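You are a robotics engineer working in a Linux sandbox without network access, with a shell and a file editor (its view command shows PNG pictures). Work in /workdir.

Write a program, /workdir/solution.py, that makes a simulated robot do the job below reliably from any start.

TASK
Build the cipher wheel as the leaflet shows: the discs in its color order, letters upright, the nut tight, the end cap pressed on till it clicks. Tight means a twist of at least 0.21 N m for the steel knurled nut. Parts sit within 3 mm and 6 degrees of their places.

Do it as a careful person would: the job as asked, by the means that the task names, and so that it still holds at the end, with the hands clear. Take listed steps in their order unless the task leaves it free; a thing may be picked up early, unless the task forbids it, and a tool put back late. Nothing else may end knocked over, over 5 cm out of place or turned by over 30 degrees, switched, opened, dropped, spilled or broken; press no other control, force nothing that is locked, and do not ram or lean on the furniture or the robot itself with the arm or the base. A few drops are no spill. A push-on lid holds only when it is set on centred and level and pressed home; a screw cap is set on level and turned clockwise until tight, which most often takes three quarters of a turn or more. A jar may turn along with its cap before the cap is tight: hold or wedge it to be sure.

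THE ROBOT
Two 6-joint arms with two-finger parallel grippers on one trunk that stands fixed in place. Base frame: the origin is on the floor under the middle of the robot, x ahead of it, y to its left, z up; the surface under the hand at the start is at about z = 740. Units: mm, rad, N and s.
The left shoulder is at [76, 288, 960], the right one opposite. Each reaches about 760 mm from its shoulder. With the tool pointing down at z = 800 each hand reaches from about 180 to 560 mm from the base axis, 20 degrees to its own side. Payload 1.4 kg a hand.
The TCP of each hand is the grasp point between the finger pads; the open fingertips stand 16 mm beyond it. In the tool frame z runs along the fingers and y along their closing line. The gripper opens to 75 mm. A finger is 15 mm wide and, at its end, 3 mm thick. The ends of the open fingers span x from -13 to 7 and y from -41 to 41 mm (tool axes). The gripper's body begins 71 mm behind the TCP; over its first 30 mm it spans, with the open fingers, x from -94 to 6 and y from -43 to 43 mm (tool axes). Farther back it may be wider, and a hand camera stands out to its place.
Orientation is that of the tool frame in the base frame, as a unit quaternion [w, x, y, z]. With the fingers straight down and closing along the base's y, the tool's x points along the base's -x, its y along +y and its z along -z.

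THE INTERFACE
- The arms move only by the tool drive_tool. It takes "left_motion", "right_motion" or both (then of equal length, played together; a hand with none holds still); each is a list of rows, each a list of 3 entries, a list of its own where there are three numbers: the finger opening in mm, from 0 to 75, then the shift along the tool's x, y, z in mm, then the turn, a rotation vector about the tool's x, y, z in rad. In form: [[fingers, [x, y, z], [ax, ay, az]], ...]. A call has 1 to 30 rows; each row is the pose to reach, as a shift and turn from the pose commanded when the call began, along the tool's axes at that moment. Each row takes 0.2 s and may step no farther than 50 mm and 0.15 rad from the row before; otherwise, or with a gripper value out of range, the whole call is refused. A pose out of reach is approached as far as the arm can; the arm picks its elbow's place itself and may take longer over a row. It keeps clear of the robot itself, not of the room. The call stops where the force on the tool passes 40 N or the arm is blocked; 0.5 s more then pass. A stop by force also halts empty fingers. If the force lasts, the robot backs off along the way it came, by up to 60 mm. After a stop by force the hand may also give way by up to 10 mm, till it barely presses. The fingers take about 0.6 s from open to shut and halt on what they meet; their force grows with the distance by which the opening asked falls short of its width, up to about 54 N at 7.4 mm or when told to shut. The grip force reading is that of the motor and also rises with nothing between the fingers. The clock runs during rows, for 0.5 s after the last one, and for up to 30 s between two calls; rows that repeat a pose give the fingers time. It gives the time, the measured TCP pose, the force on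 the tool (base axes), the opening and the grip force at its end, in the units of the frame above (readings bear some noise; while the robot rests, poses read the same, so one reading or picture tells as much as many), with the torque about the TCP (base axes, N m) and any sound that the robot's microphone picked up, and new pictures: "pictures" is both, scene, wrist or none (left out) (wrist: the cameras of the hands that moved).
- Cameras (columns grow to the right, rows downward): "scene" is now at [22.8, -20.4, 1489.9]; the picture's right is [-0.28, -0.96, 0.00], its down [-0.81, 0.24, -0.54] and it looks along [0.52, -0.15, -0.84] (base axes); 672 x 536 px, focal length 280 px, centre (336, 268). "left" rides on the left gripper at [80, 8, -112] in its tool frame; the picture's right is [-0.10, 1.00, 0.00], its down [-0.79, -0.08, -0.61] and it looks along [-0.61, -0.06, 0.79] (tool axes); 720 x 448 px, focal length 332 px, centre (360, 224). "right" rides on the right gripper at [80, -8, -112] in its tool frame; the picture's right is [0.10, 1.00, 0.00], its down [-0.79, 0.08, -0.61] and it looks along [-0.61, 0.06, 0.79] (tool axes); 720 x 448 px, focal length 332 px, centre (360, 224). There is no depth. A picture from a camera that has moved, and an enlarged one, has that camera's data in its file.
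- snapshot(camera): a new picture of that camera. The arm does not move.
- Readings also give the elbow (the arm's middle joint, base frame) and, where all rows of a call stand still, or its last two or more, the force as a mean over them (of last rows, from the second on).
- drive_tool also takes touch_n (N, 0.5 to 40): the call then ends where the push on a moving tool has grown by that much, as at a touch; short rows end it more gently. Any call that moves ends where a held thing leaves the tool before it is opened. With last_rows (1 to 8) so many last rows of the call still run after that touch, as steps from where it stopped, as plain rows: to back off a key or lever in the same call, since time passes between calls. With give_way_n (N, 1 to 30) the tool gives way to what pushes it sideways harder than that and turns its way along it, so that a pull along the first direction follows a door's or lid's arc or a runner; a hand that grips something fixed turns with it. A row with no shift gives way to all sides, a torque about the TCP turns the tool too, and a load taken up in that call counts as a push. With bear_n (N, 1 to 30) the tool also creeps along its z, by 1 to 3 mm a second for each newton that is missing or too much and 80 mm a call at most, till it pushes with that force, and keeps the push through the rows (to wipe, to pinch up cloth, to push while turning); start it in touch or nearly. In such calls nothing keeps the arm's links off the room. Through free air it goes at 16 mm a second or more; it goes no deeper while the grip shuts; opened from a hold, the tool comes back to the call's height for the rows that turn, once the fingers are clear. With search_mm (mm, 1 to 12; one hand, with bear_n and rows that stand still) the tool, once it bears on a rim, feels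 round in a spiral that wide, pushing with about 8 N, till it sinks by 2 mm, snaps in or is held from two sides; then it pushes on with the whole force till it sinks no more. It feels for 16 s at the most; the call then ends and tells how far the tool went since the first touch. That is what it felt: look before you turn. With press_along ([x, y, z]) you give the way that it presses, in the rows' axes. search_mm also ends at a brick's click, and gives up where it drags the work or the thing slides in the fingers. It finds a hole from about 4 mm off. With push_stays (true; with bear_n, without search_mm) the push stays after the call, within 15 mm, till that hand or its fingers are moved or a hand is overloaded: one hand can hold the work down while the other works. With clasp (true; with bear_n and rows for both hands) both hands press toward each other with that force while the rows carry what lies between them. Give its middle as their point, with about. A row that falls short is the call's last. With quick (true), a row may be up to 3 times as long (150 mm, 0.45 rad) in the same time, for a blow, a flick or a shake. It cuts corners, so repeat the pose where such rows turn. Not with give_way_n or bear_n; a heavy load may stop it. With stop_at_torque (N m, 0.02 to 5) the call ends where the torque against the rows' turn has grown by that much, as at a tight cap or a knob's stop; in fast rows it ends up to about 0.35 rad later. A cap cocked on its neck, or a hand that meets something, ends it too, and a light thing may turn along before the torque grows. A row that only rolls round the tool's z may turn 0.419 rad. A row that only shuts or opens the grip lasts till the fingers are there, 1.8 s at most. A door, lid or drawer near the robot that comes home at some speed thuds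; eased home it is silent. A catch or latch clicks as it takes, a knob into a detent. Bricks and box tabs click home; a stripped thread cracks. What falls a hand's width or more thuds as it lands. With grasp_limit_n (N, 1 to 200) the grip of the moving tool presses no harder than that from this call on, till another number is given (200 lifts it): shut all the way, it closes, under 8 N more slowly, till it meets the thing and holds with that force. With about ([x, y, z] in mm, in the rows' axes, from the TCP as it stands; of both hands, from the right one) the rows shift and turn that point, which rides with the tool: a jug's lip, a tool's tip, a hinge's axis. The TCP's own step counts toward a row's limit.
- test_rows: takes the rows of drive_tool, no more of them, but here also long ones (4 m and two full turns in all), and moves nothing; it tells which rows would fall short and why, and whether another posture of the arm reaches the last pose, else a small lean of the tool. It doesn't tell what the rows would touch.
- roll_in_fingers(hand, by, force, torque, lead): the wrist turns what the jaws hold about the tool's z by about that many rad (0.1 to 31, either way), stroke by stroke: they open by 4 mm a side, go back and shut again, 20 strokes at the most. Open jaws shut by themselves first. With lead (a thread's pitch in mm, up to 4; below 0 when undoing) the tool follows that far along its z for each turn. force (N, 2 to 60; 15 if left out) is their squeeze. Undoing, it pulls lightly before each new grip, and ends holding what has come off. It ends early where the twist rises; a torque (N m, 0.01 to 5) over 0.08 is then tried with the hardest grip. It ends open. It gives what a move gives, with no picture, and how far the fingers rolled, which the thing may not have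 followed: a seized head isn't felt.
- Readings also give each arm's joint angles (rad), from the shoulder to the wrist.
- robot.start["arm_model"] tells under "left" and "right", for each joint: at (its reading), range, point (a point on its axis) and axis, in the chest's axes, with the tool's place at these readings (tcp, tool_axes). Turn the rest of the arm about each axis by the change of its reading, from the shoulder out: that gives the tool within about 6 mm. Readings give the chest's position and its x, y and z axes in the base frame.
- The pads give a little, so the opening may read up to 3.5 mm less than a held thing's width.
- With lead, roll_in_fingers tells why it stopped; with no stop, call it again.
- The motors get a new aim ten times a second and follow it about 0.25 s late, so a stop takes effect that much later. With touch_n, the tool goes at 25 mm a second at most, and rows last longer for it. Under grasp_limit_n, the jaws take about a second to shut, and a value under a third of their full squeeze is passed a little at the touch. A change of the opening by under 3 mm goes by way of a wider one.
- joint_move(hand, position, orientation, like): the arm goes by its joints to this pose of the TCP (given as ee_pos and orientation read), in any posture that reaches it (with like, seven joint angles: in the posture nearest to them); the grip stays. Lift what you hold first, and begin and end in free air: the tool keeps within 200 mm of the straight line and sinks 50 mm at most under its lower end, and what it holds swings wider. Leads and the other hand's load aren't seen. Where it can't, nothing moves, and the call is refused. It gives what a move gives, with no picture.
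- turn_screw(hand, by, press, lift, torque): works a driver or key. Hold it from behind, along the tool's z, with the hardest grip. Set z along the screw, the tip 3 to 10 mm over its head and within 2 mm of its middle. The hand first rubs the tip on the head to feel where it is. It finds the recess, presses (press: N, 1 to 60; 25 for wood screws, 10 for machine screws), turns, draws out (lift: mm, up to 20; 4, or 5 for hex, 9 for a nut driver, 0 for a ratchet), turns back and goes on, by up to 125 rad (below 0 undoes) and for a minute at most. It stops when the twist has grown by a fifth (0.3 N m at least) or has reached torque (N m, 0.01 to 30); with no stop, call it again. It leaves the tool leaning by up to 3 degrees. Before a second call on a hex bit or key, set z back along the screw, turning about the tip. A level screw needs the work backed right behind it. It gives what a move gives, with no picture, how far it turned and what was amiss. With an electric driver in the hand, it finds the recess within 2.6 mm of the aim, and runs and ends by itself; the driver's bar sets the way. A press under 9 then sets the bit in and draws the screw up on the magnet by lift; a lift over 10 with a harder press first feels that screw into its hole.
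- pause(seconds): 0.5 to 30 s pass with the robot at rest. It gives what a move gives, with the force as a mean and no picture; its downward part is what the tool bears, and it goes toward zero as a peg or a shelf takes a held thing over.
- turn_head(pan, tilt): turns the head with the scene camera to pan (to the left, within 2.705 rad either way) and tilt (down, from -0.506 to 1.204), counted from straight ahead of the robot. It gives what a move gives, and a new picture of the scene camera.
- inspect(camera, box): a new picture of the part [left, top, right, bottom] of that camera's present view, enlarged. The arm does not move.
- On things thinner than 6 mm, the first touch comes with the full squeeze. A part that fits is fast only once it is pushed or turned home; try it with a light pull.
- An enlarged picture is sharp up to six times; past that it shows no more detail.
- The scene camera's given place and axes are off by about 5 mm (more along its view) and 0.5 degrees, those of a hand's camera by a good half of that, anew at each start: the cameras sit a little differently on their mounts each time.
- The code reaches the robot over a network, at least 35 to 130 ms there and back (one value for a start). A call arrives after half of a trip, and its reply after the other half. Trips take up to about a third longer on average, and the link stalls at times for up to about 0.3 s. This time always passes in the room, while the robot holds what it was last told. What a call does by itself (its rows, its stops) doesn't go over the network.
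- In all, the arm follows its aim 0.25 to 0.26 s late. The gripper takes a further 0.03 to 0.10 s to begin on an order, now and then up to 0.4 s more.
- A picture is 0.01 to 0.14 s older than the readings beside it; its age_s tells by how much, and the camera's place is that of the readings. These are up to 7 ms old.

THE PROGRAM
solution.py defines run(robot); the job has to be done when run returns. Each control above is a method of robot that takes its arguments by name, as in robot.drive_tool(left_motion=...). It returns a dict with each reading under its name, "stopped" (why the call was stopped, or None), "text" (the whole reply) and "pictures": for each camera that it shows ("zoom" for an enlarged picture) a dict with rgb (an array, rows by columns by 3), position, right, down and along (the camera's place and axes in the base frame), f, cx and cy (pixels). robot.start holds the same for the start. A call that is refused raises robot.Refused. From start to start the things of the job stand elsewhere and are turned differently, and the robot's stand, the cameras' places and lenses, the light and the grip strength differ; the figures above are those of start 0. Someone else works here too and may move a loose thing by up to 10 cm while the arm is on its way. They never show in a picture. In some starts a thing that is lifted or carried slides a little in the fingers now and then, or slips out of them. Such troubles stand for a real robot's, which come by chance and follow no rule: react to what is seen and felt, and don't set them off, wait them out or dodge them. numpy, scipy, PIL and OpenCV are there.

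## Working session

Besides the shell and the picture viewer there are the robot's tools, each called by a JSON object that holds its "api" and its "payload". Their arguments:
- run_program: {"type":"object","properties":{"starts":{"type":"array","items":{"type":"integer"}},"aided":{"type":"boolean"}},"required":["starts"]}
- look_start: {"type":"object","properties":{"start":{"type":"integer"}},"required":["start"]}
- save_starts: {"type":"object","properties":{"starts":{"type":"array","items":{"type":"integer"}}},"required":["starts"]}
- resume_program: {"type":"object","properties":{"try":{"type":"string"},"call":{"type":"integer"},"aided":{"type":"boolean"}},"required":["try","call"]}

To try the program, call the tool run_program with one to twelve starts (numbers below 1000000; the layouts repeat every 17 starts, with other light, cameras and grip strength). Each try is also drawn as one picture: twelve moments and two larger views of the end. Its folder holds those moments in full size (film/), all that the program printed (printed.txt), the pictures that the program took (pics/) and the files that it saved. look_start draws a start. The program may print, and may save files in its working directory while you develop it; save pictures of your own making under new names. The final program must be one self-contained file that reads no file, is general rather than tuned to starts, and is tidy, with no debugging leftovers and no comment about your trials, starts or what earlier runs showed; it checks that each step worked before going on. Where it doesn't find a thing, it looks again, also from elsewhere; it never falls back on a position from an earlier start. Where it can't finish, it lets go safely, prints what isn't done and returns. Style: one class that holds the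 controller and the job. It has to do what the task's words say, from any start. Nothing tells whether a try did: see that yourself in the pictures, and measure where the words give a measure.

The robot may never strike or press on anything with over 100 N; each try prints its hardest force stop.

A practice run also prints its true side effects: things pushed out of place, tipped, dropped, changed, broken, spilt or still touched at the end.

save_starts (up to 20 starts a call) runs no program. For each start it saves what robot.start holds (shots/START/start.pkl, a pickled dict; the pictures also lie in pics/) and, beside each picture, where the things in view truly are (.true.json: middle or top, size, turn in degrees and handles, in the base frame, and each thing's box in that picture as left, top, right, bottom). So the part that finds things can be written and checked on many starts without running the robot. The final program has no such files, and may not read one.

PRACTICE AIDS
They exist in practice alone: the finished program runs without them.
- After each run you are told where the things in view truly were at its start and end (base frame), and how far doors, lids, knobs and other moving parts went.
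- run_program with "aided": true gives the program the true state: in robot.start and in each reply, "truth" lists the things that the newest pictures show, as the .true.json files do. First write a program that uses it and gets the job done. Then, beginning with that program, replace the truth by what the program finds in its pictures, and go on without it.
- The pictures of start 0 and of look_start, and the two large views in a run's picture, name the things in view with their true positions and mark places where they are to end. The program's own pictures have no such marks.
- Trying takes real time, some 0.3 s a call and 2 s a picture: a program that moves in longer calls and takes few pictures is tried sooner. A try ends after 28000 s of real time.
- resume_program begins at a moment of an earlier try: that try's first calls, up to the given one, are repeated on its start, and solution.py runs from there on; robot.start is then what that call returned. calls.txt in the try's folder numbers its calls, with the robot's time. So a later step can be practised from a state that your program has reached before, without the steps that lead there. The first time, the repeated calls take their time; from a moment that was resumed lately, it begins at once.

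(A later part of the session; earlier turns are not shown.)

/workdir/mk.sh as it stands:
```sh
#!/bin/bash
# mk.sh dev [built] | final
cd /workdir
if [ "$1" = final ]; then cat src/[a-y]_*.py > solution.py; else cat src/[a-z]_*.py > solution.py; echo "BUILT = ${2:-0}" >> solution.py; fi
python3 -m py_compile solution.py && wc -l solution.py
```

View /workdir/runs/045_start3009/film.png

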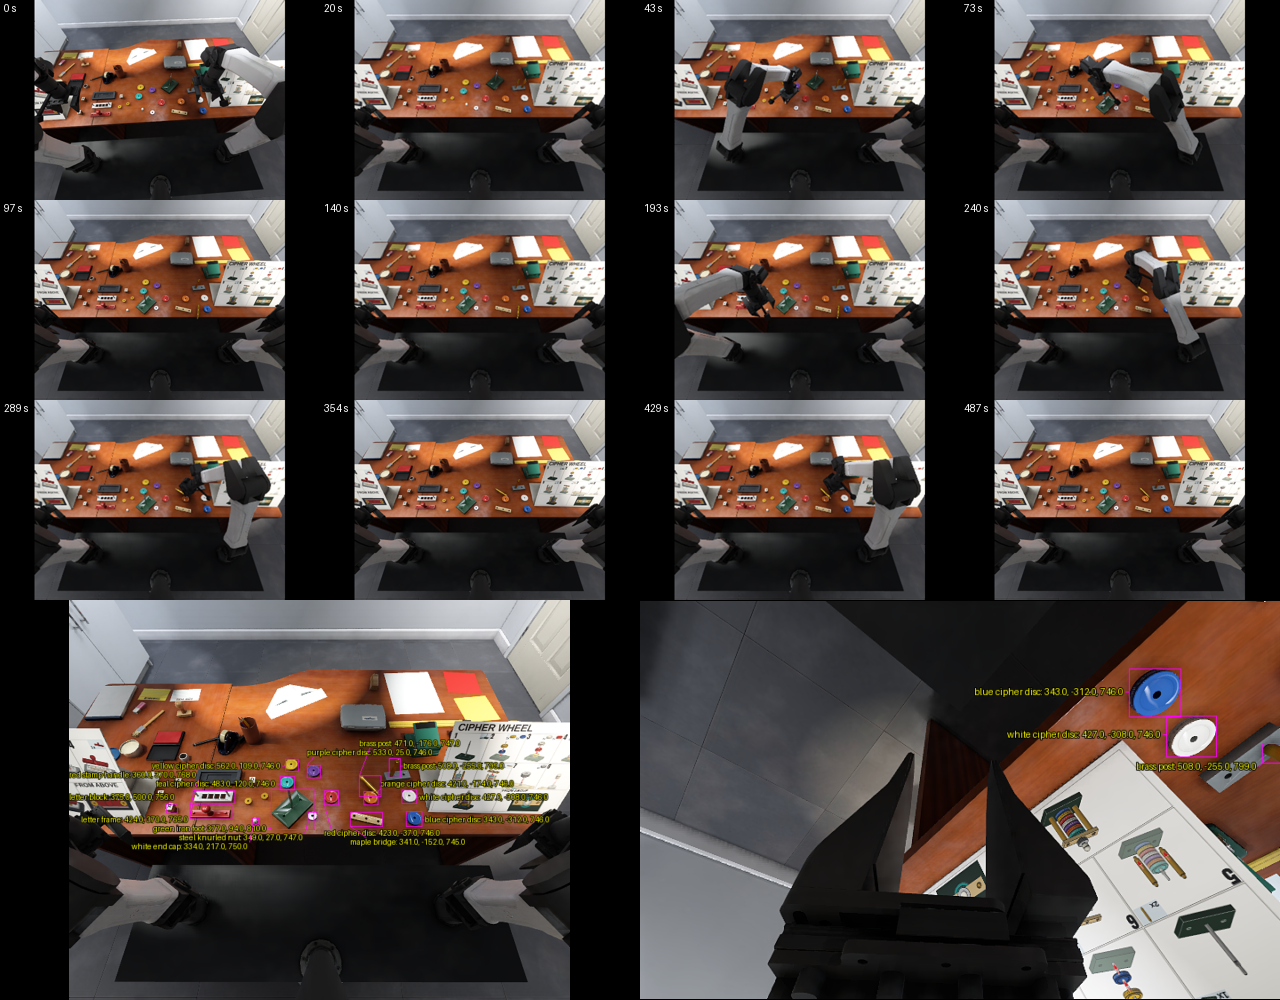

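```bash
cd /workdir; ./mk.sh final && python3 tools/lint.py; cp solution.py solution_v13.py; rm -rf src_v13; cp -r src src_v13; grep -n "truth\|open(\|getcwd\|import " solution.py
```

```text
2020 solution.py
unused const []
undefined set()
no attr set()
7:import math
8:from collections import namedtuple
9:from functools import partial
10:from itertools import product
11:from types import SimpleNamespace
13:import cv2
14:import numpy as np
15:from scipy import ndimage
16:from scipy.spatial import ConvexHull, cKDTree
17:from scipy.spatial.transform import Rotation
1042:    def in_the_open(self, points):
1047:        return self.in_the_open(grid(np.arange(260, 560, spacing), np.arange(-340, 440, spacing), [TABLE]))
1051:        origins = self.in_the_open(origins)
```

{"api": "run_program", "payload": {"starts": [302,303,304,305,306,307,308,309,310,311,312,313]}}

```text
start 302: the program ran to its end; ended at 578 s after 237 calls; force stops 0; side effects: none; picture: runs/046_start302/film.png
truly, at the start (base frame, mm): green iron foot middle [567.0, 57.0, 810.0], turned 1.0 degrees; blue cipher disc middle [423.0, 12.0, 746.0], turned -15.0 degrees; yellow cipher disc middle [433.0, 87.0, 746.0], turned -10.0 degrees; red cipher disc middle [428.0, 191.0, 746.0], turned -159.0 degrees; white cipher disc middle [460.0, -72.0, 746.0], turned -157.0 degrees; purple cipher disc middle [555.0, 191.0, 746.0], turned -111.0 degrees; orange cipher disc middle [366.0, -67.0, 746.0], turned -32.0 degrees; teal cipher disc middle [399.0, 279.0, 746.0], turned -8.0 degrees; brass post middle [553.0, -29.0, 799.0], turned 72.0 degrees; brass post middle [538.0, -75.0, 799.0], turned 72.0 degrees; maple bridge middle [337.0, 39.0, 745.0], turned 108.0 degrees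; steel knurled nut middle [348.0, 144.0, 747.0], turned -34.0 degrees; white end cap middle [307.0, -145.0, 750.0], turned -66.0 degrees; post holder middle [545.0, -52.0, 748.0], turned -108.0 degrees; cipher leaflet middle [426.0, -402.0, 873.0], turned -97.0 degrees; brass thumb nut middle [425.0, 344.0, 747.0], turned 90.0 degrees
truly, at the end (base frame, mm): green iron foot middle [469.0, 66.0, 810.0], turned 3.0 degrees; blue cipher disc middle [469.0, 66.0, 763.0], turned -6.0 degrees; yellow cipher disc middle [469.0, 66.0, 775.0], turned -2.0 degrees; red cipher disc middle [469.0, 66.0, 787.0], turned -160.0 degrees; white cipher disc middle [469.0, 66.0, 799.0], turned -160.0 degrees; purple cipher disc middle [469.0, 66.0, 811.0], turned -115.0 degrees; orange cipher disc middle [468.0, 66.0, 823.0], turned -33.0 degrees; teal cipher disc middle [469.0, 66.0, 835.0], turned -19.0 degrees; brass post middle [429.0, 64.0, 800.0], turned 43.0 degrees; brass post middle [508.0, 68.0, 800.0], turned 69.0 degrees; maple bridge middle [468.0, 66.0, 848.0], turned -178.0 degrees; steel knurled nut middle [469.0, 66.0, 860.0], turned -90.0 degrees; white end cap middle [469.0, 66.0, 881.0], turned -47.0 degrees; cipher leaflet middle [426.0, -402.0, 873.0], turned -97.0 degrees; red stamp handle middle [360.0, 520.0, 768.0], turned -90.0 degrees; brass thumb nut middle [405.0, 398.0, 747.0], turned 90.0 degrees
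truly, parts that move: crayon case lid turns from 0 (shut) to 115 (open) degrees: -0 at the start, -0 to -0 on the way, -0 at the end; hole punch lever turns from 0 (shut) to 27 (open) degrees: -0 at the start, -0 to -0 on the way, -0 at the end
The cipher wheel is built.

start 303: the program ran to its end; ended at 556 s after 238 calls; force stops 0; side effects: none; picture: runs/046_start303/film.png
truly, at the start (base frame, mm): green iron foot middle [615.0, -14.0, 810.0], turned -20.0 degrees; blue cipher disc middle [452.0, -265.0, 746.0], turned 60.0 degrees; yellow cipher disc middle [557.0, 143.0, 746.0], turned -105.0 degrees; red cipher disc middle [398.0, 165.0, 746.0], turned -170.0 degrees; white cipher disc middle [547.0, -123.0, 746.0], turned 149.0 degrees; purple cipher disc middle [458.0, 83.0, 746.0], turned -85.0 degrees; orange cipher disc middle [459.0, -184.0, 746.0], turned -89.0 degrees; teal cipher disc middle [500.0, 14.0, 746.0], turned 2.0 degrees; brass post middle [582.0, -223.0, 799.0], turned 76.0 degrees; brass post middle [571.0, -270.0, 799.0], turned 76.0 degrees; maple bridge middle [375.0, 2.0, 745.0], turned -107.0 degrees; steel knurled nut middle [604.0, 211.0, 747.0], turned 60.0 degrees; white end cap middle [435.0, -126.0, 750.0], turned 11.0 degrees; post holder middle [577.0, -246.0, 748.0], turned -104.0 degrees; brass thumb nut middle [475.0, 244.0, 747.0], turned 90.0 degrees; brass thumb nut middle [455.0, 298.0, 747.0], turned 90.0 degrees
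truly, at the end (base frame, mm): green iron foot middle [426.0, -56.0, 810.0], turned -21.0 degrees; blue cipher disc middle [426.0, -56.0, 763.0], turned 49.0 degrees; yellow cipher disc middle [426.0, -56.0, 775.0], turned -120.0 degrees; red cipher disc middle [426.0, -56.0, 787.0], turned 166.0 degrees; white cipher disc middle [426.0, -56.0, 799.0], turned 152.0 degrees; purple cipher disc middle [426.0, -56.0, 811.0], turned -93.0 degrees; orange cipher disc middle [426.0, -56.0, 823.0], turned -96.0 degrees; teal cipher disc middle [426.0, -56.0, 835.0], turned 15.0 degrees; brass post middle [463.0, -71.0, 800.0], turned 49.0 degrees; brass post middle [388.0, -42.0, 800.0], turned 58.0 degrees; maple bridge middle [426.0, -56.0, 848.0], turned -21.0 degrees; steel knurled nut middle [426.0, -56.0, 860.0], turned -26.0 degrees; white end cap middle [426.0, -56.0, 881.0], turned -16.0 degrees; red stamp handle middle [410.0, 420.0, 768.0], turned -90.0 degrees; letter block middle [425.0, 550.0, 756.0], turned -90.0 degrees; letter frame middle [474.0, 420.0, 765.0], turned -90.0 degrees
truly, parts that move: crayon case lid turns from 0 (shut) to 115 (open) degrees: -0 at the start, -0 to -0 on the way, -0 at the end; hole punch lever turns from 0 (shut) to 27 (open) degrees: -0 at the start, -0 to -0 on the way, -0 at the end
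The cipher wheel is built.

start 304: the program ran to its end; ended at 636 s after 294 calls; force stops 0; side effects: none; picture: runs/046_start304/film.png
truly, at the start (base frame, mm): green iron foot middle [437.0, -24.0, 810.0], turned -46.0 degrees; blue cipher disc middle [262.0, -223.0, 746.0], turned 83.0 degrees; yellow cipher disc middle [460.0, 268.0, 746.0], turned -20.0 degrees; red cipher disc middle [331.0, 107.0, 746.0], turned -175.0 degrees; white cipher disc middle [351.0, -176.0, 746.0], turned -115.0 degrees; purple cipher disc middle [408.0, 110.0, 746.0], turned -63.0 degrees; orange cipher disc middle [267.0, -116.0, 746.0], turned -44.0 degrees; teal cipher disc middle [381.0, 231.0, 746.0], turned 58.0 degrees; brass post middle [438.0, -166.0, 799.0], turned 110.0 degrees; brass post middle [454.0, -211.0, 799.0], turned 110.0 degrees; maple bridge middle [244.0, -1.0, 745.0], turned -116.0 degrees; steel knurled nut middle [269.0, 112.0, 747.0], turned -174.0 degrees; white end cap middle [311.0, 222.0, 750.0], turned 4.0 degrees; brass thumb nut middle [325.0, 294.0, 747.0], turned 90.0 degrees; post holder middle [446.0, -189.0, 748.0], turned -70.0 degrees; letter block middle [380.0, 340.0, 756.0], turned -87.0 degrees
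truly, at the end (base frame, mm): green iron foot middle [437.0, -24.0, 810.0], turned -46.0 degrees; blue cipher disc middle [437.0, -24.0, 763.0], turned 142.0 degrees; yellow cipher disc middle [436.0, -24.0, 775.0], turned -35.0 degrees; red cipher disc middle [436.0, -24.0, 787.0], turned -177.0 degrees; white cipher disc middle [436.0, -24.0, 799.0], turned -87.0 degrees; purple cipher disc middle [437.0, -24.0, 811.0], turned -45.0 degrees; orange cipher disc middle [437.0, -24.0, 823.0], turned -87.0 degrees; teal cipher disc middle [437.0, -24.0, 835.0], turned 56.0 degrees; brass post middle [464.0, -53.0, 800.0], turned 33.0 degrees; brass post middle [409.0, 5.0, 800.0], turned 162.0 degrees; maple bridge middle [437.0, -24.0, 848.0], turned 133.0 degrees; steel knurled nut middle [437.0, -24.0, 860.0], turned 105.0 degrees; white end cap middle [437.0, -24.0, 881.0], turned 12.0 degrees; cipher leaflet middle [320.0, -489.0, 873.0], turned -89.0 degrees; red stamp handle middle [260.0, 470.0, 768.0], turned -90.0 degrees; brass thumb nut middle [305.0, 348.0, 747.0], turned 90.0 degrees
truly, parts that move: crayon case lid turns from 0 (shut) to 115 (open) degrees: -0 at the start, -0 to -0 on the way, -0 at the end; hole punch lever turns from 0 (shut) to 27 (open) degrees: -0 at the start, -0 to -0 on the way, -0 at the end
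The cipher wheel is built.

start 305: the program ran to its end; ended at 593 s after 246 calls; force stops 0; side effects: none; picture: runs/046_start305/film.png
truly, at the start (base frame, mm): green iron foot middle [458.0, 3.0, 810.0], turned -99.0 degrees; blue cipher disc middle [308.0, -211.0, 746.0], turned 83.0 degrees; yellow cipher disc middle [510.0, 229.0, 746.0], turned 62.0 degrees; red cipher disc middle [390.0, 202.0, 746.0], turned 152.0 degrees; white cipher disc middle [400.0, -166.0, 746.0], turned -22.0 degrees; purple cipher disc middle [481.0, 139.0, 746.0], turned -74.0 degrees; orange cipher disc middle [319.0, -130.0, 746.0], turned -25.0 degrees; teal cipher disc middle [289.0, 221.0, 746.0], turned 36.0 degrees; brass post middle [477.0, -179.0, 799.0], turned 96.0 degrees; brass post middle [483.0, -226.0, 799.0], turned 96.0 degrees; maple bridge middle [343.0, -10.0, 745.0], turned -64.0 degrees; steel knurled nut middle [345.0, 113.0, 747.0], turned 0.0 degrees; white end cap middle [267.0, 110.0, 750.0], turned -40.0 degrees; post holder middle [480.0, -202.0, 748.0], turned -84.0 degrees; brass thumb nut middle [375.0, 294.0, 747.0], turned 90.0 degrees; hole punch lever middle [602.0, -300.0, 795.0], turned to -0.0 degrees (shut 0.0, open 27.0)
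truly, at the end (base frame, mm): green iron foot middle [459.0, 3.0, 810.0], turned -99.0 degrees; blue cipher disc middle [459.0, 3.0, 763.0], turned 51.0 degrees; yellow cipher disc middle [459.0, 3.0, 775.0], turned 48.0 degrees; red cipher disc middle [458.0, 3.0, 787.0], turned 145.0 degrees; white cipher disc middle [458.0, 3.0, 799.0], turned 5.0 degrees; purple cipher disc middle [458.0, 3.0, 811.0], turned -70.0 degrees; orange cipher disc middle [458.0, 3.0, 823.0], turned -1.0 degrees; teal cipher disc middle [458.0, 3.0, 835.0], turned 69.0 degrees; brass post middle [465.0, 43.0, 800.0], turned 159.0 degrees; brass post middle [452.0, -37.0, 800.0], turned 5.0 degrees; maple bridge middle [459.0, 3.0, 848.0], turned 80.0 degrees; steel knurled nut middle [459.0, 3.0, 860.0], turned -57.0 degrees; white end cap middle [459.0, 3.0, 881.0], turned -17.0 degrees; red stamp handle middle [310.0, 470.0, 768.0], turned -90.0 degrees; cipher leaflet middle [396.0, -487.0, 873.0], turned -91.0 degrees; brass thumb nut middle [355.0, 348.0, 747.0], turned 90.0 degrees
truly, parts that move: hole punch lever turns from 0 (shut) to 27 (open) degrees: -0 at the start, -0 to -0 on the way, -0 at the end; crayon case lid turns from 0 (shut) to 115 (open) degrees: -0 at the start, -0 to -0 on the way, -0 at the end
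The cipher wheel is built.

start 306: the program ran to its end; ended at 550 s after 238 calls; force stops 0; side effects: none; picture: runs/046_start306/film.png
truly, at the start (base frame, mm): green iron foot middle [563.0, -113.0, 810.0], turned -43.0 degrees; blue cipher disc middle [342.0, -312.0, 746.0], turned 98.0 degrees; yellow cipher disc middle [562.0, 109.0, 746.0], turned 169.0 degrees; red cipher disc middle [423.0, -38.0, 746.0], turned -57.0 degrees; white cipher disc middle [427.0, -309.0, 746.0], turned -28.0 degrees; purple cipher disc middle [533.0, 25.0, 746.0], turned -126.0 degrees; orange cipher disc middle [421.0, -176.0, 746.0], turned -170.0 degrees; teal cipher disc middle [483.0, 120.0, 746.0], turned -17.0 degrees; brass post middle [508.0, -255.0, 799.0], turned 97.0 degrees; brass post middle [513.0, -303.0, 799.0], turned 97.0 degrees; maple bridge middle [341.0, -152.0, 745.0], turned -104.0 degrees; steel knurled nut middle [349.0, 27.0, 747.0], turned 113.0 degrees; white end cap middle [378.0, 93.0, 750.0], turned 123.0 degrees; post holder middle [511.0, -279.0, 748.0], turned -83.0 degrees; brass thumb nut middle [425.0, 194.0, 747.0], turned 90.0 degrees; brass thumb nut middle [405.0, 248.0, 747.0], turned 90.0 degrees
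truly, at the end (base frame, mm): green iron foot middle [417.0, -35.0, 810.0], turned -42.0 degrees; blue cipher disc middle [417.0, -35.0, 763.0], turned 136.0 degrees; yellow cipher disc middle [417.0, -35.0, 775.0], turned 157.0 degrees; red cipher disc middle [417.0, -35.0, 787.0], turned -60.0 degrees; white cipher disc middle [417.0, -35.0, 799.0], turned 79.0 degrees; purple cipher disc middle [417.0, -35.0, 811.0], turned -139.0 degrees; orange cipher disc middle [417.0, -35.0, 823.0], turned -154.0 degrees; teal cipher disc middle [417.0, -35.0, 835.0], turned -39.0 degrees; brass post middle [446.0, -62.0, 800.0], turned 61.0 degrees; brass post middle [388.0, -8.0, 800.0], turned -138.0 degrees; maple bridge middle [417.0, -35.0, 848.0], turned 136.0 degrees; steel knurled nut middle [417.0, -35.0, 860.0], turned 62.0 degrees; white end cap middle [417.0, -35.0, 881.0], turned 110.0 degrees; red stamp handle middle [360.0, 370.0, 768.0], turned -90.0 degrees; letter block middle [375.0, 500.0, 756.0], turned -90.0 degrees; letter frame middle [424.0, 370.0, 765.0], turned -90.0 degrees
truly, parts that move: crayon case lid turns from 0 (shut) to 115 (open) degrees: -0 at the start, -0 to -0 on the way, -0 at the end; hole punch lever turns from 0 (shut) to 27 (open) degrees: -0 at the start, -0 to -0 on the way, -0 at the end
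The cipher wheel is built.

start 307: the program ran to its end; ended at 519 s after 209 calls; force stops 0; side effects: none; picture: runs/046_start307/film.png
truly, at the start (base frame, mm): green iron foot middle [358.0, 106.0, 810.0], turned -91.0 degrees; blue cipher disc middle [258.0, -101.0, 746.0], turned 61.0 degrees; yellow cipher disc middle [456.0, 332.0, 746.0], turned -151.0 degrees; red cipher disc middle [231.0, 96.0, 746.0], turned -101.0 degrees; white cipher disc middle [342.0, -38.0, 746.0], turned -135.0 degrees; purple cipher disc middle [444.0, 182.0, 746.0], turned 80.0 degrees; orange cipher disc middle [257.0, -6.0, 746.0], turned -60.0 degrees; teal cipher disc middle [348.0, 242.0, 746.0], turned 52.0 degrees; brass post middle [419.0, -33.0, 799.0], turned 83.0 degrees; brass post middle [413.0, -80.0, 799.0], turned 83.0 degrees; maple bridge middle [233.0, 199.0, 745.0], turned -72.0 degrees; steel knurled nut middle [257.0, 300.0, 747.0], turned -38.0 degrees; white end cap middle [242.0, 408.0, 750.0], turned 129.0 degrees; post holder middle [416.0, -56.0, 748.0], turned -97.0 degrees; brass thumb nut middle [325.0, 394.0, 747.0], turned 90.0 degrees; letter block middle [380.0, 440.0, 756.0], turned -87.0 degrees
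truly, at the end (base frame, mm): green iron foot middle [358.0, 107.0, 810.0], turned -92.0 degrees; blue cipher disc middle [358.0, 107.0, 763.0], turned 106.0 degrees; yellow cipher disc middle [358.0, 107.0, 775.0], turned -176.0 degrees; red cipher disc middle [358.0, 107.0, 787.0], turned -95.0 degrees; white cipher disc middle [358.0, 107.0, 799.0], turned -117.0 degrees; purple cipher disc middle [358.0, 107.0, 811.0], turned 66.0 degrees; orange cipher disc middle [358.0, 107.0, 823.0], turned -17.0 degrees; teal cipher disc middle [358.0, 107.0, 835.0], turned 27.0 degrees; brass post middle [359.0, 147.0, 800.0], turned 40.0 degrees; brass post middle [357.0, 67.0, 800.0], turned 138.0 degrees; maple bridge middle [358.0, 106.0, 848.0], turned -93.0 degrees; steel knurled nut middle [358.0, 107.0, 860.0], turned -60.0 degrees; white end cap middle [358.0, 107.0, 881.0], turned 24.0 degrees; cipher leaflet middle [359.0, -385.0, 873.0], turned -93.0 degrees; brass thumb nut middle [305.0, 448.0, 747.0], turned 90.0 degrees; brass thumb nut middle [325.0, 394.0, 747.0], turned 90.0 degrees
truly, parts that move: hole punch lever turns from 0 (shut) to 27 (open) degrees: -0 at the start, -0 to -0 on the way, -0 at the end; crayon case lid turns from 0 (shut) to 115 (open) degrees: -0 at the start, -0 to -0 on the way, -0 at the end
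The cipher wheel is built.

start 308: the program ran to its end; ended at 624 s after 237 calls; force stops 0; side effects: none; picture: runs/046_start308/film.png
truly, at the start (base frame, mm): green iron foot middle [548.0, -35.0, 810.0], turned -20.0 degrees; blue cipher disc middle [430.0, -152.0, 746.0], turned -30.0 degrees; yellow cipher disc middle [562.0, 246.0, 746.0], turned -174.0 degrees; red cipher disc middle [395.0, 252.0, 746.0], turned 173.0 degrees; white cipher disc middle [377.0, -59.0, 746.0], turned 4.0 degrees; purple cipher disc middle [589.0, 77.0, 746.0], turned 101.0 degrees; orange cipher disc middle [367.0, 84.0, 746.0], turned -177.0 degrees; teal cipher disc middle [411.0, 174.0, 746.0], turned 54.0 degrees; brass post middle [598.0, -134.0, 799.0], turned 75.0 degrees; brass post middle [585.0, -180.0, 799.0], turned 75.0 degrees; maple bridge middle [404.0, -230.0, 745.0], turned 178.0 degrees; steel knurled nut middle [445.0, 71.0, 747.0], turned 156.0 degrees; white end cap middle [503.0, 193.0, 750.0], turned -49.0 degrees; cipher leaflet middle [465.0, -482.0, 873.0], turned -91.0 degrees; brass thumb nut middle [475.0, 294.0, 747.0], turned 90.0 degrees; brass thumb nut middle [455.0, 348.0, 747.0], turned 90.0 degrees
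truly, at the end (base frame, mm): green iron foot middle [454.0, -18.0, 810.0], turned -30.0 degrees; blue cipher disc middle [453.0, -18.0, 763.0], turned -24.0 degrees; yellow cipher disc middle [453.0, -18.0, 775.0], turned 156.0 degrees; red cipher disc middle [453.0, -18.0, 787.0], turned 144.0 degrees; white cipher disc middle [454.0, -18.0, 799.0], turned 0.0 degrees; purple cipher disc middle [454.0, -18.0, 811.0], turned 92.0 degrees; orange cipher disc middle [453.0, -18.0, 823.0], turned -171.0 degrees; teal cipher disc middle [453.0, -18.0, 835.0], turned 45.0 degrees; brass post middle [419.0, 2.0, 800.0], turned 21.0 degrees; brass post middle [488.0, -38.0, 800.0], turned 31.0 degrees; maple bridge middle [454.0, -18.0, 848.0], turned 149.0 degrees; steel knurled nut middle [454.0, -18.0, 860.0], turned 161.0 degrees; white end cap middle [454.0, -18.0, 881.0], turned -67.0 degrees; red stamp handle middle [410.0, 470.0, 768.0], turned -90.0 degrees; cipher leaflet middle [466.0, -482.0, 873.0], turned -91.0 degrees; letter block middle [425.0, 600.0, 756.0], turned -90.0 degrees
truly, parts that move: hole punch lever turns from 0 (shut) to 27 (open) degrees: -0 at the start, -0 to -0 on the way, -0 at the end
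Trying to set the foot within reach: the foot has been moved.
The cipher wheel is built.

start 309: the program ran to its end; ended at 646 s after 306 calls; force stops 0; side effects: none; picture: runs/046_start309/film.png
truly, at the start (base frame, mm): green iron foot middle [553.0, 46.0, 810.0], turned -24.0 degrees; blue cipher disc middle [355.0, -158.0, 746.0], turned 25.0 degrees; yellow cipher disc middle [325.0, 248.0, 746.0], turned 93.0 degrees; red cipher disc middle [424.0, 93.0, 746.0], turned -98.0 degrees; white cipher disc middle [537.0, -99.0, 746.0], turned -161.0 degrees; purple cipher disc middle [366.0, 170.0, 746.0], turned 69.0 degrees; orange cipher disc middle [440.0, -102.0, 746.0], turned -28.0 degrees; teal cipher disc middle [500.0, 181.0, 746.0], turned -15.0 degrees; brass post middle [438.0, 19.0, 799.0], turned 93.0 degrees; brass post middle [440.0, -29.0, 799.0], turned 93.0 degrees; maple bridge middle [346.0, -14.0, 745.0], turned -100.0 degrees; steel knurled nut middle [567.0, 298.0, 747.0], turned 120.0 degrees; white end cap middle [397.0, 287.0, 750.0], turned 85.0 degrees; post holder middle [439.0, -5.0, 748.0], turned -87.0 degrees; brass thumb nut middle [425.0, 344.0, 747.0], turned 90.0 degrees; brass thumb nut middle [405.0, 398.0, 747.0], turned 90.0 degrees
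truly, at the end (base frame, mm): green iron foot middle [490.0, 151.0, 810.0], turned -23.0 degrees; blue cipher disc middle [490.0, 151.0, 763.0], turned 44.0 degrees; yellow cipher disc middle [490.0, 151.0, 775.0], turned 94.0 degrees; red cipher disc middle [490.0, 151.0, 787.0], turned -158.0 degrees; white cipher disc middle [490.0, 151.0, 799.0], turned -133.0 degrees; purple cipher disc middle [490.0, 151.0, 811.0], turned 69.0 degrees; orange cipher disc middle [490.0, 151.0, 823.0], turned -26.0 degrees; teal cipher disc middle [490.0, 151.0, 835.0], turned -5.0 degrees; brass post middle [526.0, 135.0, 800.0], turned 110.0 degrees; brass post middle [453.0, 167.0, 800.0], turned 111.0 degrees; maple bridge middle [489.0, 151.0, 848.0], turned -24.0 degrees; steel knurled nut middle [490.0, 151.0, 860.0], turned 50.0 degrees; white end cap middle [490.0, 151.0, 881.0], turned 85.0 degrees; red stamp handle middle [360.0, 520.0, 768.0], turned -90.0 degrees; cipher leaflet middle [447.0, -432.0, 873.0], turned -95.0 degrees; brass thumb nut middle [405.0, 398.0, 747.0], turned 90.0 degrees
truly, parts that move: hole punch lever turns from 0 (shut) to 27 (open) degrees: -0 at the start, -0 to -0 on the way, -0 at the end; crayon case lid turns from 0 (shut) to 115 (open) degrees: -0 at the start, -0 to -0 on the way, -0 at the end
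The cipher wheel is built.

start 310: the program ran to its end; ended at 617 s after 256 calls; force stops 0; side effects: none; picture: runs/046_start310/film.png
truly, at the start (base frame, mm): green iron foot middle [403.0, 101.0, 810.0], turned 179.0 degrees; blue cipher disc middle [238.0, -113.0, 746.0], turned 87.0 degrees; yellow cipher disc middle [414.0, 255.0, 746.0], turned -176.0 degrees; red cipher disc middle [461.0, 372.0, 746.0], turned 97.0 degrees; white cipher disc middle [353.0, -102.0, 746.0], turned -141.0 degrees; purple cipher disc middle [277.0, 279.0, 746.0], turned 2.0 degrees; orange cipher disc middle [299.0, -14.0, 746.0], turned -21.0 degrees; teal cipher disc middle [223.0, 128.0, 746.0], turned 1.0 degrees; brass post middle [449.0, -31.0, 799.0], turned 108.0 degrees; brass post middle [463.0, -77.0, 799.0], turned 108.0 degrees; maple bridge middle [302.0, 91.0, 745.0], turned -87.0 degrees; steel knurled nut middle [314.0, 188.0, 747.0], turned 59.0 degrees; white end cap middle [403.0, 306.0, 750.0], turned 92.0 degrees; brass thumb nut middle [325.0, 394.0, 747.0], turned 90.0 degrees; post holder middle [456.0, -54.0, 748.0], turned -72.0 degrees; letter block middle [380.0, 440.0, 756.0], turned -87.0 degrees
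truly, at the end (base frame, mm): green iron foot middle [404.0, 102.0, 810.0], turned 177.0 degrees; blue cipher disc middle [404.0, 102.0, 763.0], turned 35.0 degrees; yellow cipher disc middle [404.0, 102.0, 775.0], turned -178.0 degrees; red cipher disc middle [404.0, 102.0, 787.0], turned 121.0 degrees; white cipher disc middle [404.0, 102.0, 799.0], turned 175.0 degrees; purple cipher disc middle [404.0, 102.0, 811.0], turned 30.0 degrees; orange cipher disc middle [404.0, 103.0, 823.0], turned -13.0 degrees; teal cipher disc middle [404.0, 103.0, 835.0], turned -11.0 degrees; brass post middle [444.0, 100.0, 800.0], turned 82.0 degrees; brass post middle [364.0, 105.0, 800.0], turned 104.0 degrees; maple bridge middle [404.0, 103.0, 848.0], turned -4.0 degrees; steel knurled nut middle [404.0, 102.0, 860.0], turned -32.0 degrees; white end cap middle [404.0, 102.0, 881.0], turned 72.0 degrees; cipher leaflet middle [328.0, -380.0, 873.0], turned -89.0 degrees; brass thumb nut middle [305.0, 448.0, 747.0], turned 90.0 degrees; red stamp handle middle [260.0, 570.0, 768.0], turned -90.0 degrees
truly, parts that move: hole punch lever turns from 0 (shut) to 27 (open) degrees: -0 at the start, -0 to -0 on the way, -0 at the end; crayon case lid turns from 0 (shut) to 115 (open) degrees: -0 at the start, -0 to -0 on the way, -0 at the end
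Trying to put on the red disc: the red disc has slipped out of the fingers.
Trying to put on the first post: the first post has slipped out of the fingers.
Trying to put on the first post: the first post has slipped out of the fingers.
The cipher wheel is built.

start 311: the program ran to its end; ended at 494 s after 215 calls; force stops 0; side effects: none; picture: runs/046_start311/film.png
truly, at the start (base frame, mm): green iron foot middle [388.0, 24.0, 810.0], turned -125.0 degrees; blue cipher disc middle [357.0, -122.0, 746.0], turned 87.0 degrees; yellow cipher disc middle [488.0, 286.0, 746.0], turned 118.0 degrees; red cipher disc middle [330.0, 156.0, 746.0], turned 178.0 degrees; white cipher disc middle [504.0, 59.0, 746.0], turned 157.0 degrees; purple cipher disc middle [495.0, 187.0, 746.0], turned -7.0 degrees; orange cipher disc middle [287.0, -97.0, 746.0], turned 172.0 degrees; teal cipher disc middle [397.0, 153.0, 746.0], turned -86.0 degrees; brass post middle [447.0, -115.0, 799.0], turned 68.0 degrees; brass post middle [430.0, -160.0, 799.0], turned 68.0 degrees; maple bridge middle [276.0, 41.0, 745.0], turned 102.0 degrees; steel knurled nut middle [326.0, 308.0, 747.0], turned 136.0 degrees; white end cap middle [358.0, 237.0, 750.0], turned 29.0 degrees; post holder middle [438.0, -137.0, 748.0], turned -112.0 degrees; brass thumb nut middle [375.0, 344.0, 747.0], turned 90.0 degrees; brass thumb nut middle [355.0, 398.0, 747.0], turned 90.0 degrees
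truly, at the end (base frame, mm): green iron foot middle [388.0, 24.0, 810.0], turned -125.0 degrees; blue cipher disc middle [388.0, 24.0, 763.0], turned 132.0 degrees; yellow cipher disc middle [388.0, 24.0, 775.0], turned 88.0 degrees; red cipher disc middle [388.0, 23.0, 787.0], turned 178.0 degrees; white cipher disc middle [388.0, 24.0, 799.0], turned 157.0 degrees; purple cipher disc middle [388.0, 24.0, 811.0], turned -7.0 degrees; orange cipher disc middle [388.0, 24.0, 823.0], turned -179.0 degrees; teal cipher disc middle [388.0, 24.0, 835.0], turned -87.0 degrees; brass post middle [411.0, 57.0, 800.0], turned 105.0 degrees; brass post middle [365.0, -9.0, 800.0], turned 103.0 degrees; maple bridge middle [388.0, 24.0, 848.0], turned 54.0 degrees; steel knurled nut middle [388.0, 24.0, 860.0], turned 46.0 degrees; white end cap middle [388.0, 24.0, 881.0], turned -2.0 degrees; cipher leaflet middle [387.0, -421.0, 873.0], turned -92.0 degrees; red stamp handle middle [310.0, 520.0, 768.0], turned -90.0 degrees; brass thumb nut middle [355.0, 398.0, 747.0], turned 90.0 degrees
truly, parts that move: hole punch lever turns from 0 (shut) to 27 (open) degrees: -0 at the start, -0 to -0 on the way, -0 at the end; crayon case lid turns from 0 (shut) to 115 (open) degrees: -0 at the start, -0 to -0 on the way, -0 at the end
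The cipher wheel is built.

start 312: the program ran to its end; ended at 619 s after 243 calls; force stops 0; side effects: none; picture: runs/046_start312/film.png
truly, at the start (base frame, mm): green iron foot middle [520.0, -6.0, 810.0], turned -62.0 degrees; blue cipher disc middle [329.0, -223.0, 746.0], turned 96.0 degrees; yellow cipher disc middle [515.0, 191.0, 746.0], turned -105.0 degrees; red cipher disc middle [537.0, 305.0, 746.0], turned 106.0 degrees; white cipher disc middle [337.0, -151.0, 746.0], turned -89.0 degrees; purple cipher disc middle [491.0, 111.0, 746.0], turned 12.0 degrees; orange cipher disc middle [456.0, -204.0, 746.0], turned -94.0 degrees; teal cipher disc middle [395.0, 230.0, 746.0], turned -109.0 degrees; brass post middle [517.0, -132.0, 799.0], turned 101.0 degrees; brass post middle [526.0, -179.0, 799.0], turned 101.0 degrees; maple bridge middle [371.0, -27.0, 745.0], turned 98.0 degrees; steel knurled nut middle [390.0, 82.0, 747.0], turned 177.0 degrees; white end cap middle [324.0, -53.0, 750.0], turned -22.0 degrees; brass thumb nut middle [425.0, 294.0, 747.0], turned 90.0 degrees; brass thumb nut middle [405.0, 348.0, 747.0], turned 90.0 degrees; letter block middle [480.0, 340.0, 756.0], turned -87.0 degrees
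truly, at the end (base frame, mm): green iron foot middle [445.0, 8.0, 810.0], turned -62.0 degrees; blue cipher disc middle [445.0, 8.0, 763.0], turned 162.0 degrees; yellow cipher disc middle [445.0, 8.0, 775.0], turned -132.0 degrees; red cipher disc middle [445.0, 8.0, 787.0], turned 69.0 degrees; white cipher disc middle [445.0, 8.0, 799.0], turned -76.0 degrees; purple cipher disc middle [445.0, 8.0, 811.0], turned -16.0 degrees; orange cipher disc middle [445.0, 8.0, 823.0], turned -85.0 degrees; teal cipher disc middle [445.0, 8.0, 835.0], turned -147.0 degrees; brass post middle [427.0, 44.0, 800.0], turned -166.0 degrees; brass post middle [464.0, -27.0, 800.0], turned -85.0 degrees; maple bridge middle [445.0, 8.0, 848.0], turned 117.0 degrees; steel knurled nut middle [445.0, 8.0, 860.0], turned 104.0 degrees; white end cap middle [445.0, 8.0, 881.0], turned -9.0 degrees; red stamp handle middle [360.0, 470.0, 768.0], turned -90.0 degrees; cipher leaflet middle [437.0, -477.0, 873.0], turned -90.0 degrees; letter block middle [375.0, 600.0, 756.0], turned -90.0 degrees
truly, parts that move: crayon case lid turns from 0 (shut) to 115 (open) degrees: -0 at the start, -0 to -0 on the way, -0 at the end; hole punch lever turns from 0 (shut) to 27 (open) degrees: -0 at the start, -0 to -0 on the way, -0 at the end
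The cipher wheel is built.

start 313: the program ran to its end; ended at 583 s after 246 calls; force stops 0; side effects: none; picture: runs/046_start313/film.png
truly, at the start (base frame, mm): green iron foot middle [472.0, 4.0, 810.0], turned -88.0 degrees; blue cipher disc middle [462.0, -208.0, 746.0], turned 77.0 degrees; yellow cipher disc middle [512.0, 238.0, 746.0], turned 107.0 degrees; red cipher disc middle [426.0, 193.0, 746.0], turned -29.0 degrees; white cipher disc middle [408.0, -107.0, 746.0], turned 87.0 degrees; purple cipher disc middle [555.0, 2.0, 746.0], turned 93.0 degrees; orange cipher disc middle [352.0, -203.0, 746.0], turned -24.0 degrees; teal cipher disc middle [418.0, 116.0, 746.0], turned 100.0 degrees; brass post middle [554.0, -98.0, 799.0], turned 108.0 degrees; brass post middle [569.0, -144.0, 799.0], turned 108.0 degrees; maple bridge middle [351.0, 20.0, 745.0], turned 38.0 degrees; steel knurled nut middle [568.0, 135.0, 747.0], turned 138.0 degrees; white end cap middle [365.0, 213.0, 750.0], turned 125.0 degrees; brass thumb nut middle [425.0, 294.0, 747.0], turned 90.0 degrees; brass thumb nut middle [405.0, 348.0, 747.0], turned 90.0 degrees; post holder middle [562.0, -121.0, 748.0], turned -72.0 degrees
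truly, at the end (base frame, mm): green iron foot middle [408.0, 6.0, 810.0], turned -91.0 degrees; blue cipher disc middle [408.0, 6.0, 763.0], turned 157.0 degrees; yellow cipher disc middle [408.0, 6.0, 775.0], turned 84.0 degrees; red cipher disc middle [408.0, 6.0, 787.0], turned -42.0 degrees; white cipher disc middle [408.0, 6.0, 799.0], turned 86.0 degrees; purple cipher disc middle [408.0, 6.0, 811.0], turned 103.0 degrees; orange cipher disc middle [408.0, 6.0, 823.0], turned -24.0 degrees; teal cipher disc middle [408.0, 6.0, 835.0], turned 95.0 degrees; brass post middle [407.0, -34.0, 800.0], turned 165.0 degrees; brass post middle [408.0, 46.0, 800.0], turned -177.0 degrees; maple bridge middle [408.0, 6.0, 848.0], turned -91.0 degrees; steel knurled nut middle [408.0, 6.0, 860.0], turned 62.0 degrees; white end cap middle [408.0, 6.0, 881.0], turned 114.0 degrees; cipher leaflet middle [414.0, -481.0, 873.0], turned -91.0 degrees; red stamp handle middle [360.0, 470.0, 768.0], turned -90.0 degrees; brass thumb nut middle [405.0, 348.0, 747.0], turned 90.0 degrees
truly, parts that move: hole punch lever turns from 0 (shut) to 27 (open) degrees: -0 at the start, -0 to -0 on the way, -0 at the end; crayon case lid turns from 0 (shut) to 115 (open) degrees: -0 at the start, -0 to -0 on the way, -0 at the end
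The cipher wheel is built.
```

```bash
cd /workdir; cat tools/around.py; ls runs/046_start310/pics | grep -v json | tail -50 | tr '\n' ' '; ls runs/046_start310; ls runs/046_start310/pics | tail -5
```

```text
"""around.py RUN x y z half first last [step]: crops of the hand pictures around a point (half size in mm)."""
import sys, glob, json, cv2, numpy as np
d=sys.argv[1]; p=np.array(list(map(float,sys.argv[2:5]))); half=float(sys.argv[5]); a,b=int(sys.argv[6]),int(sys.argv[7])
ims=[]
for f in sorted(glob.glob(f'/workdir/runs/{d}/pics/*.png')):
    n=int(f.split('/')[-1][:3])
    if not a<=n<=b: continue
    j=json.load(open(f[:-3]+'json')); j=j.get('camera',j) if isinstance(j.get('camera'),dict) else j
    if 'position' not in j: continue
    q=p-j['position']; z=q@j['along']
    if z<30: continue
    u,v=j['cx']+j['f']*(q@j['right'])/z, j['cy']+j['f']*(q@j['down'])/z; r=j['f']*half/z
    im=cv2.imread(f)
    if not(0<u<im.shape[1] and 0<v<im.shape[0]): continue
    s=150/r; sg=-1 if 'left' in f[-10:] or 'right' in f[-10:] else 1
    c=cv2.warpAffine(im,np.array([[sg*s,0,150-sg*s*u],[0,sg*s,150-sg*s*v]]),(300,300),flags=cv2.INTER_CUBIC)
    cv2.putText(c,str(n),(5,20),0,.7,(0,255,255),2); ims.append(c)
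k=int(sys.argv[8]) if len(sys.argv)>8 else 12
ims=[ims[int(i)] for i in np.linspace(0,len(ims)-1,min(k,len(ims)))]
while len(ims)%6: ims.append(ims[0]*0)
cv2.imwrite('/workdir/view/'+(sys.argv[9] if len(sys.argv)>9 else 'p1')+'.png',np.vstack([np.hstack(ims[i:i+6]) for i in range(0,len(ims),6)]))
172_zoom.png 173_left.png 175_left.png 178_left.png 179_left.png 180_left.png 181_left.png 184_left.png 187_right.png 189_right.png 191_right.png 192_right.png 193_right.png 194_right.png 198_right.png 202_left.png 204_left.png 207_left.png 208_left.png 209_left.png 210_left.png 213_left.png 214_left.png 216_left.png 219_left.png 220_left.png 221_left.png 222_left.png 223_left.png 226_left.png 227_left.png 230_left.png 234_left.png 237_left.png 241_left.png 244_left.png 247_left.png 251_left.png 254_left.png 258_left.png 261_left.png 264_left.png 268_left.png 287_left.png 288_left.png 290_left.png 292_left.png 293_left.png 294_left.png 298_left.png calls.txt
film
film.png
pics
printed.txt
solution.py
293_left.png
294_left.json
294_left.png
298_left.json
298_left.png
```

```bash
cd /workdir; python3 tools/around.py 046_start310 404 102 795 45 175 198 6
```

```text
(no output)
```

View /workdir/view/p1.png

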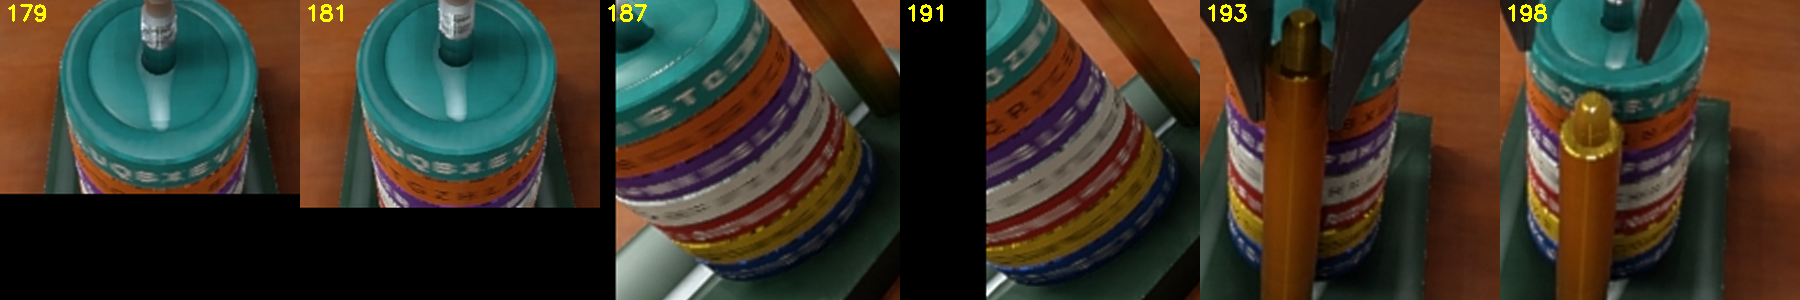

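```bash
cd /workdir; grep -n "turn_head" runs/046_start310/calls.txt | cut -c1-80; ls runs/046_start310/pics | grep -v json | head -62 | tr '\n' ' '
```

```text
4:4 12.7 s turn_head
12:12 42.1 s turn_head
47:47 120.4 s turn_head
127:127 296.3 s turn_head
138:138 323.7 s turn_head
000_left.png 000_right.png 000_scene.png 005_scene.png 006_zoom.png 007_zoom.png 008_left.png 013_right.png 017_scene.png 018_zoom.png 019_zoom.png 020_left.png 023_left.png 026_left.png 027_left.png 029_left.png 030_left.png 031_left.png 035_left.png 036_left.png 039_left.png 042_left.png 043_left.png 044_left.png 046_left.png 050_left.png 051_left.png 054_left.png 056_left.png 058_left.png 063_scene.png 064_zoom.png 065_zoom.png 066_left.png 068_left.png 069_left.png 072_left.png 074_left.png 076_left.png 081_left.png 083_left.png 085_left.png 087_left.png 089_left.png 090_left.png 094_left.png 095_left.png 097_left.png 100_left.png 101_left.png 102_left.png 103_left.png 105_left.png 108_left.png 109_left.png 112_left.png 114_left.png 115_left.png 116_left.png 120_left.png 121_left.png 124_left.png 
```

```bash
cd /workdir; python3 - <<'E'
import cv2,numpy as np
ims=[cv2.imread(f'runs/046_start310/pics/{n:03d}_left.png')[::-1,::-1] for n in (56,58,66,68,69,72)]
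cv2.imwrite('view/p1.png',np.vstack([np.hstack(ims[:3]),np.hstack(ims[3:])]))
E
```

```text
(no output)
```

View /workdir/view/p1.png

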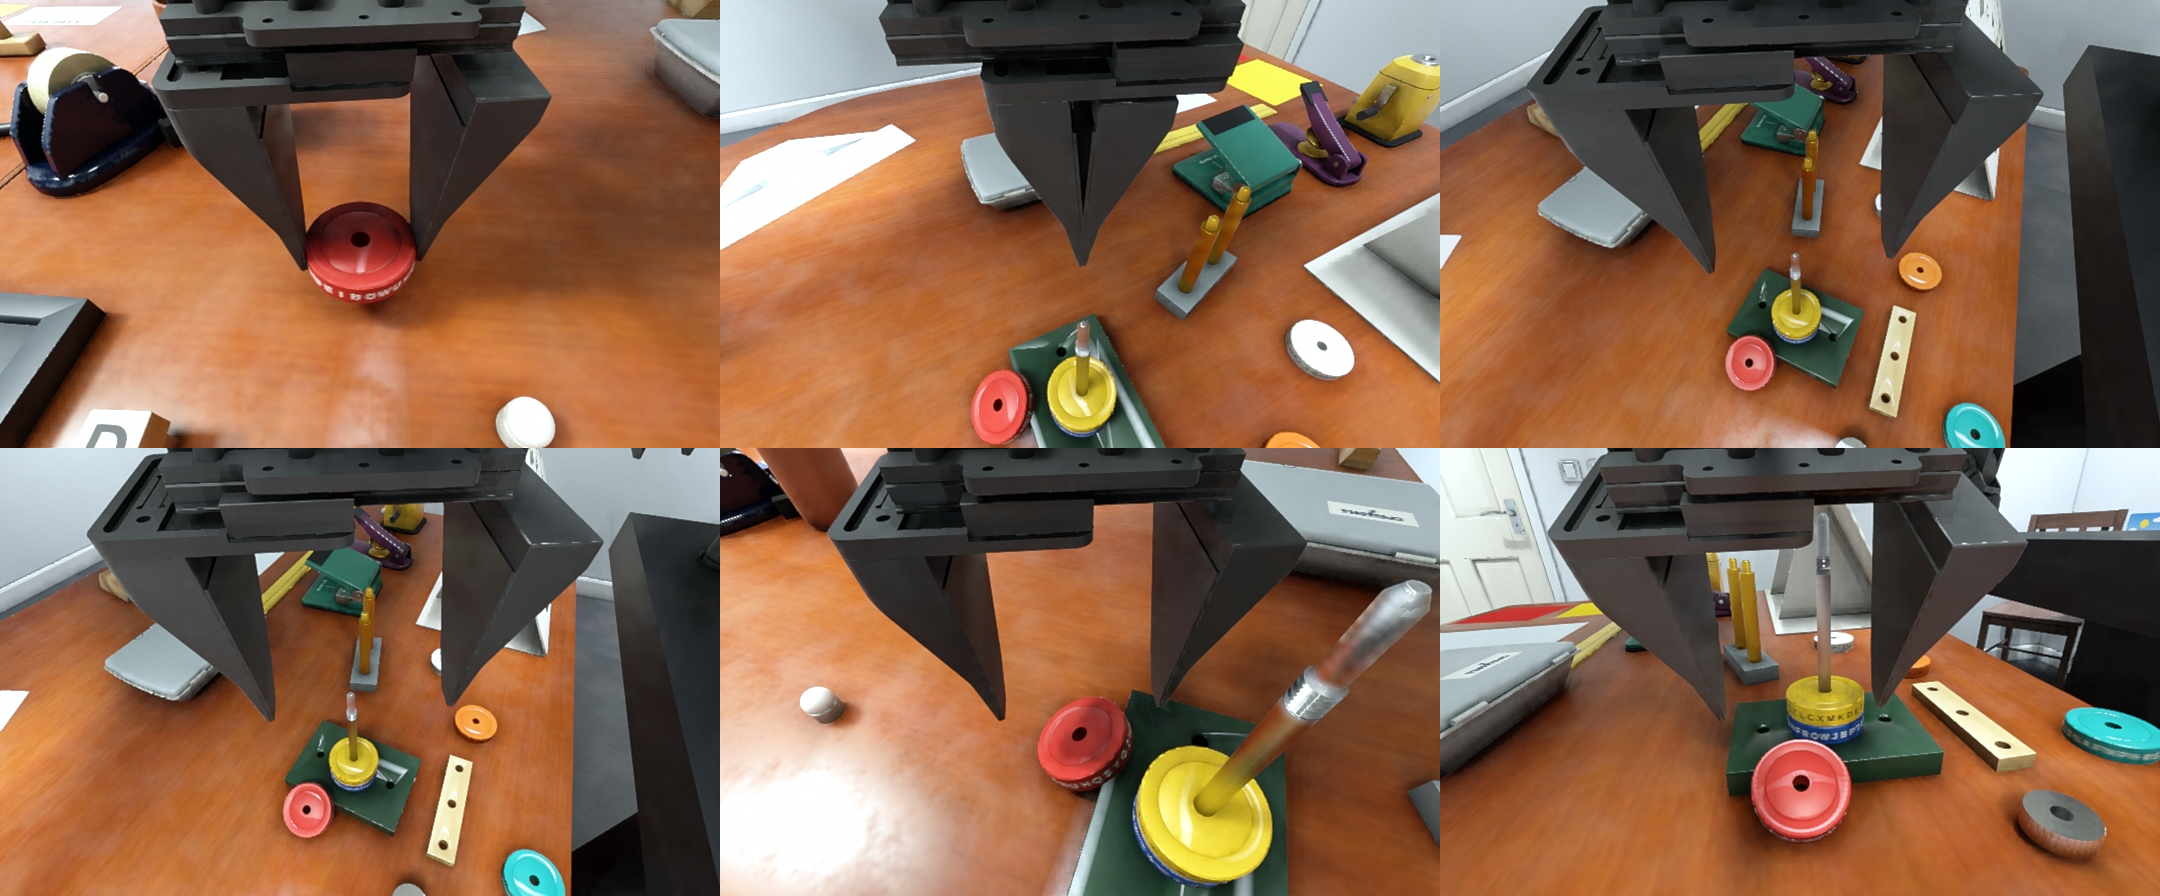

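```bash
cd /workdir; python3 - <<'E'
import cv2,numpy as np
ims=[cv2.resize(cv2.imread(f'runs/046_start310/pics/{n:03d}_left.png')[::-1,::-1][200:380,270:450],None,fx=2.5,fy=2.5,interpolation=cv2.INTER_CUBIC) for n in (56,69,81,83,85,87,89,90)]
cv2.imwrite('view/p1.png',np.vstack([np.hstack(ims[:4]),np.hstack(ims[4:])]))
E
```

```text
(no output)
```

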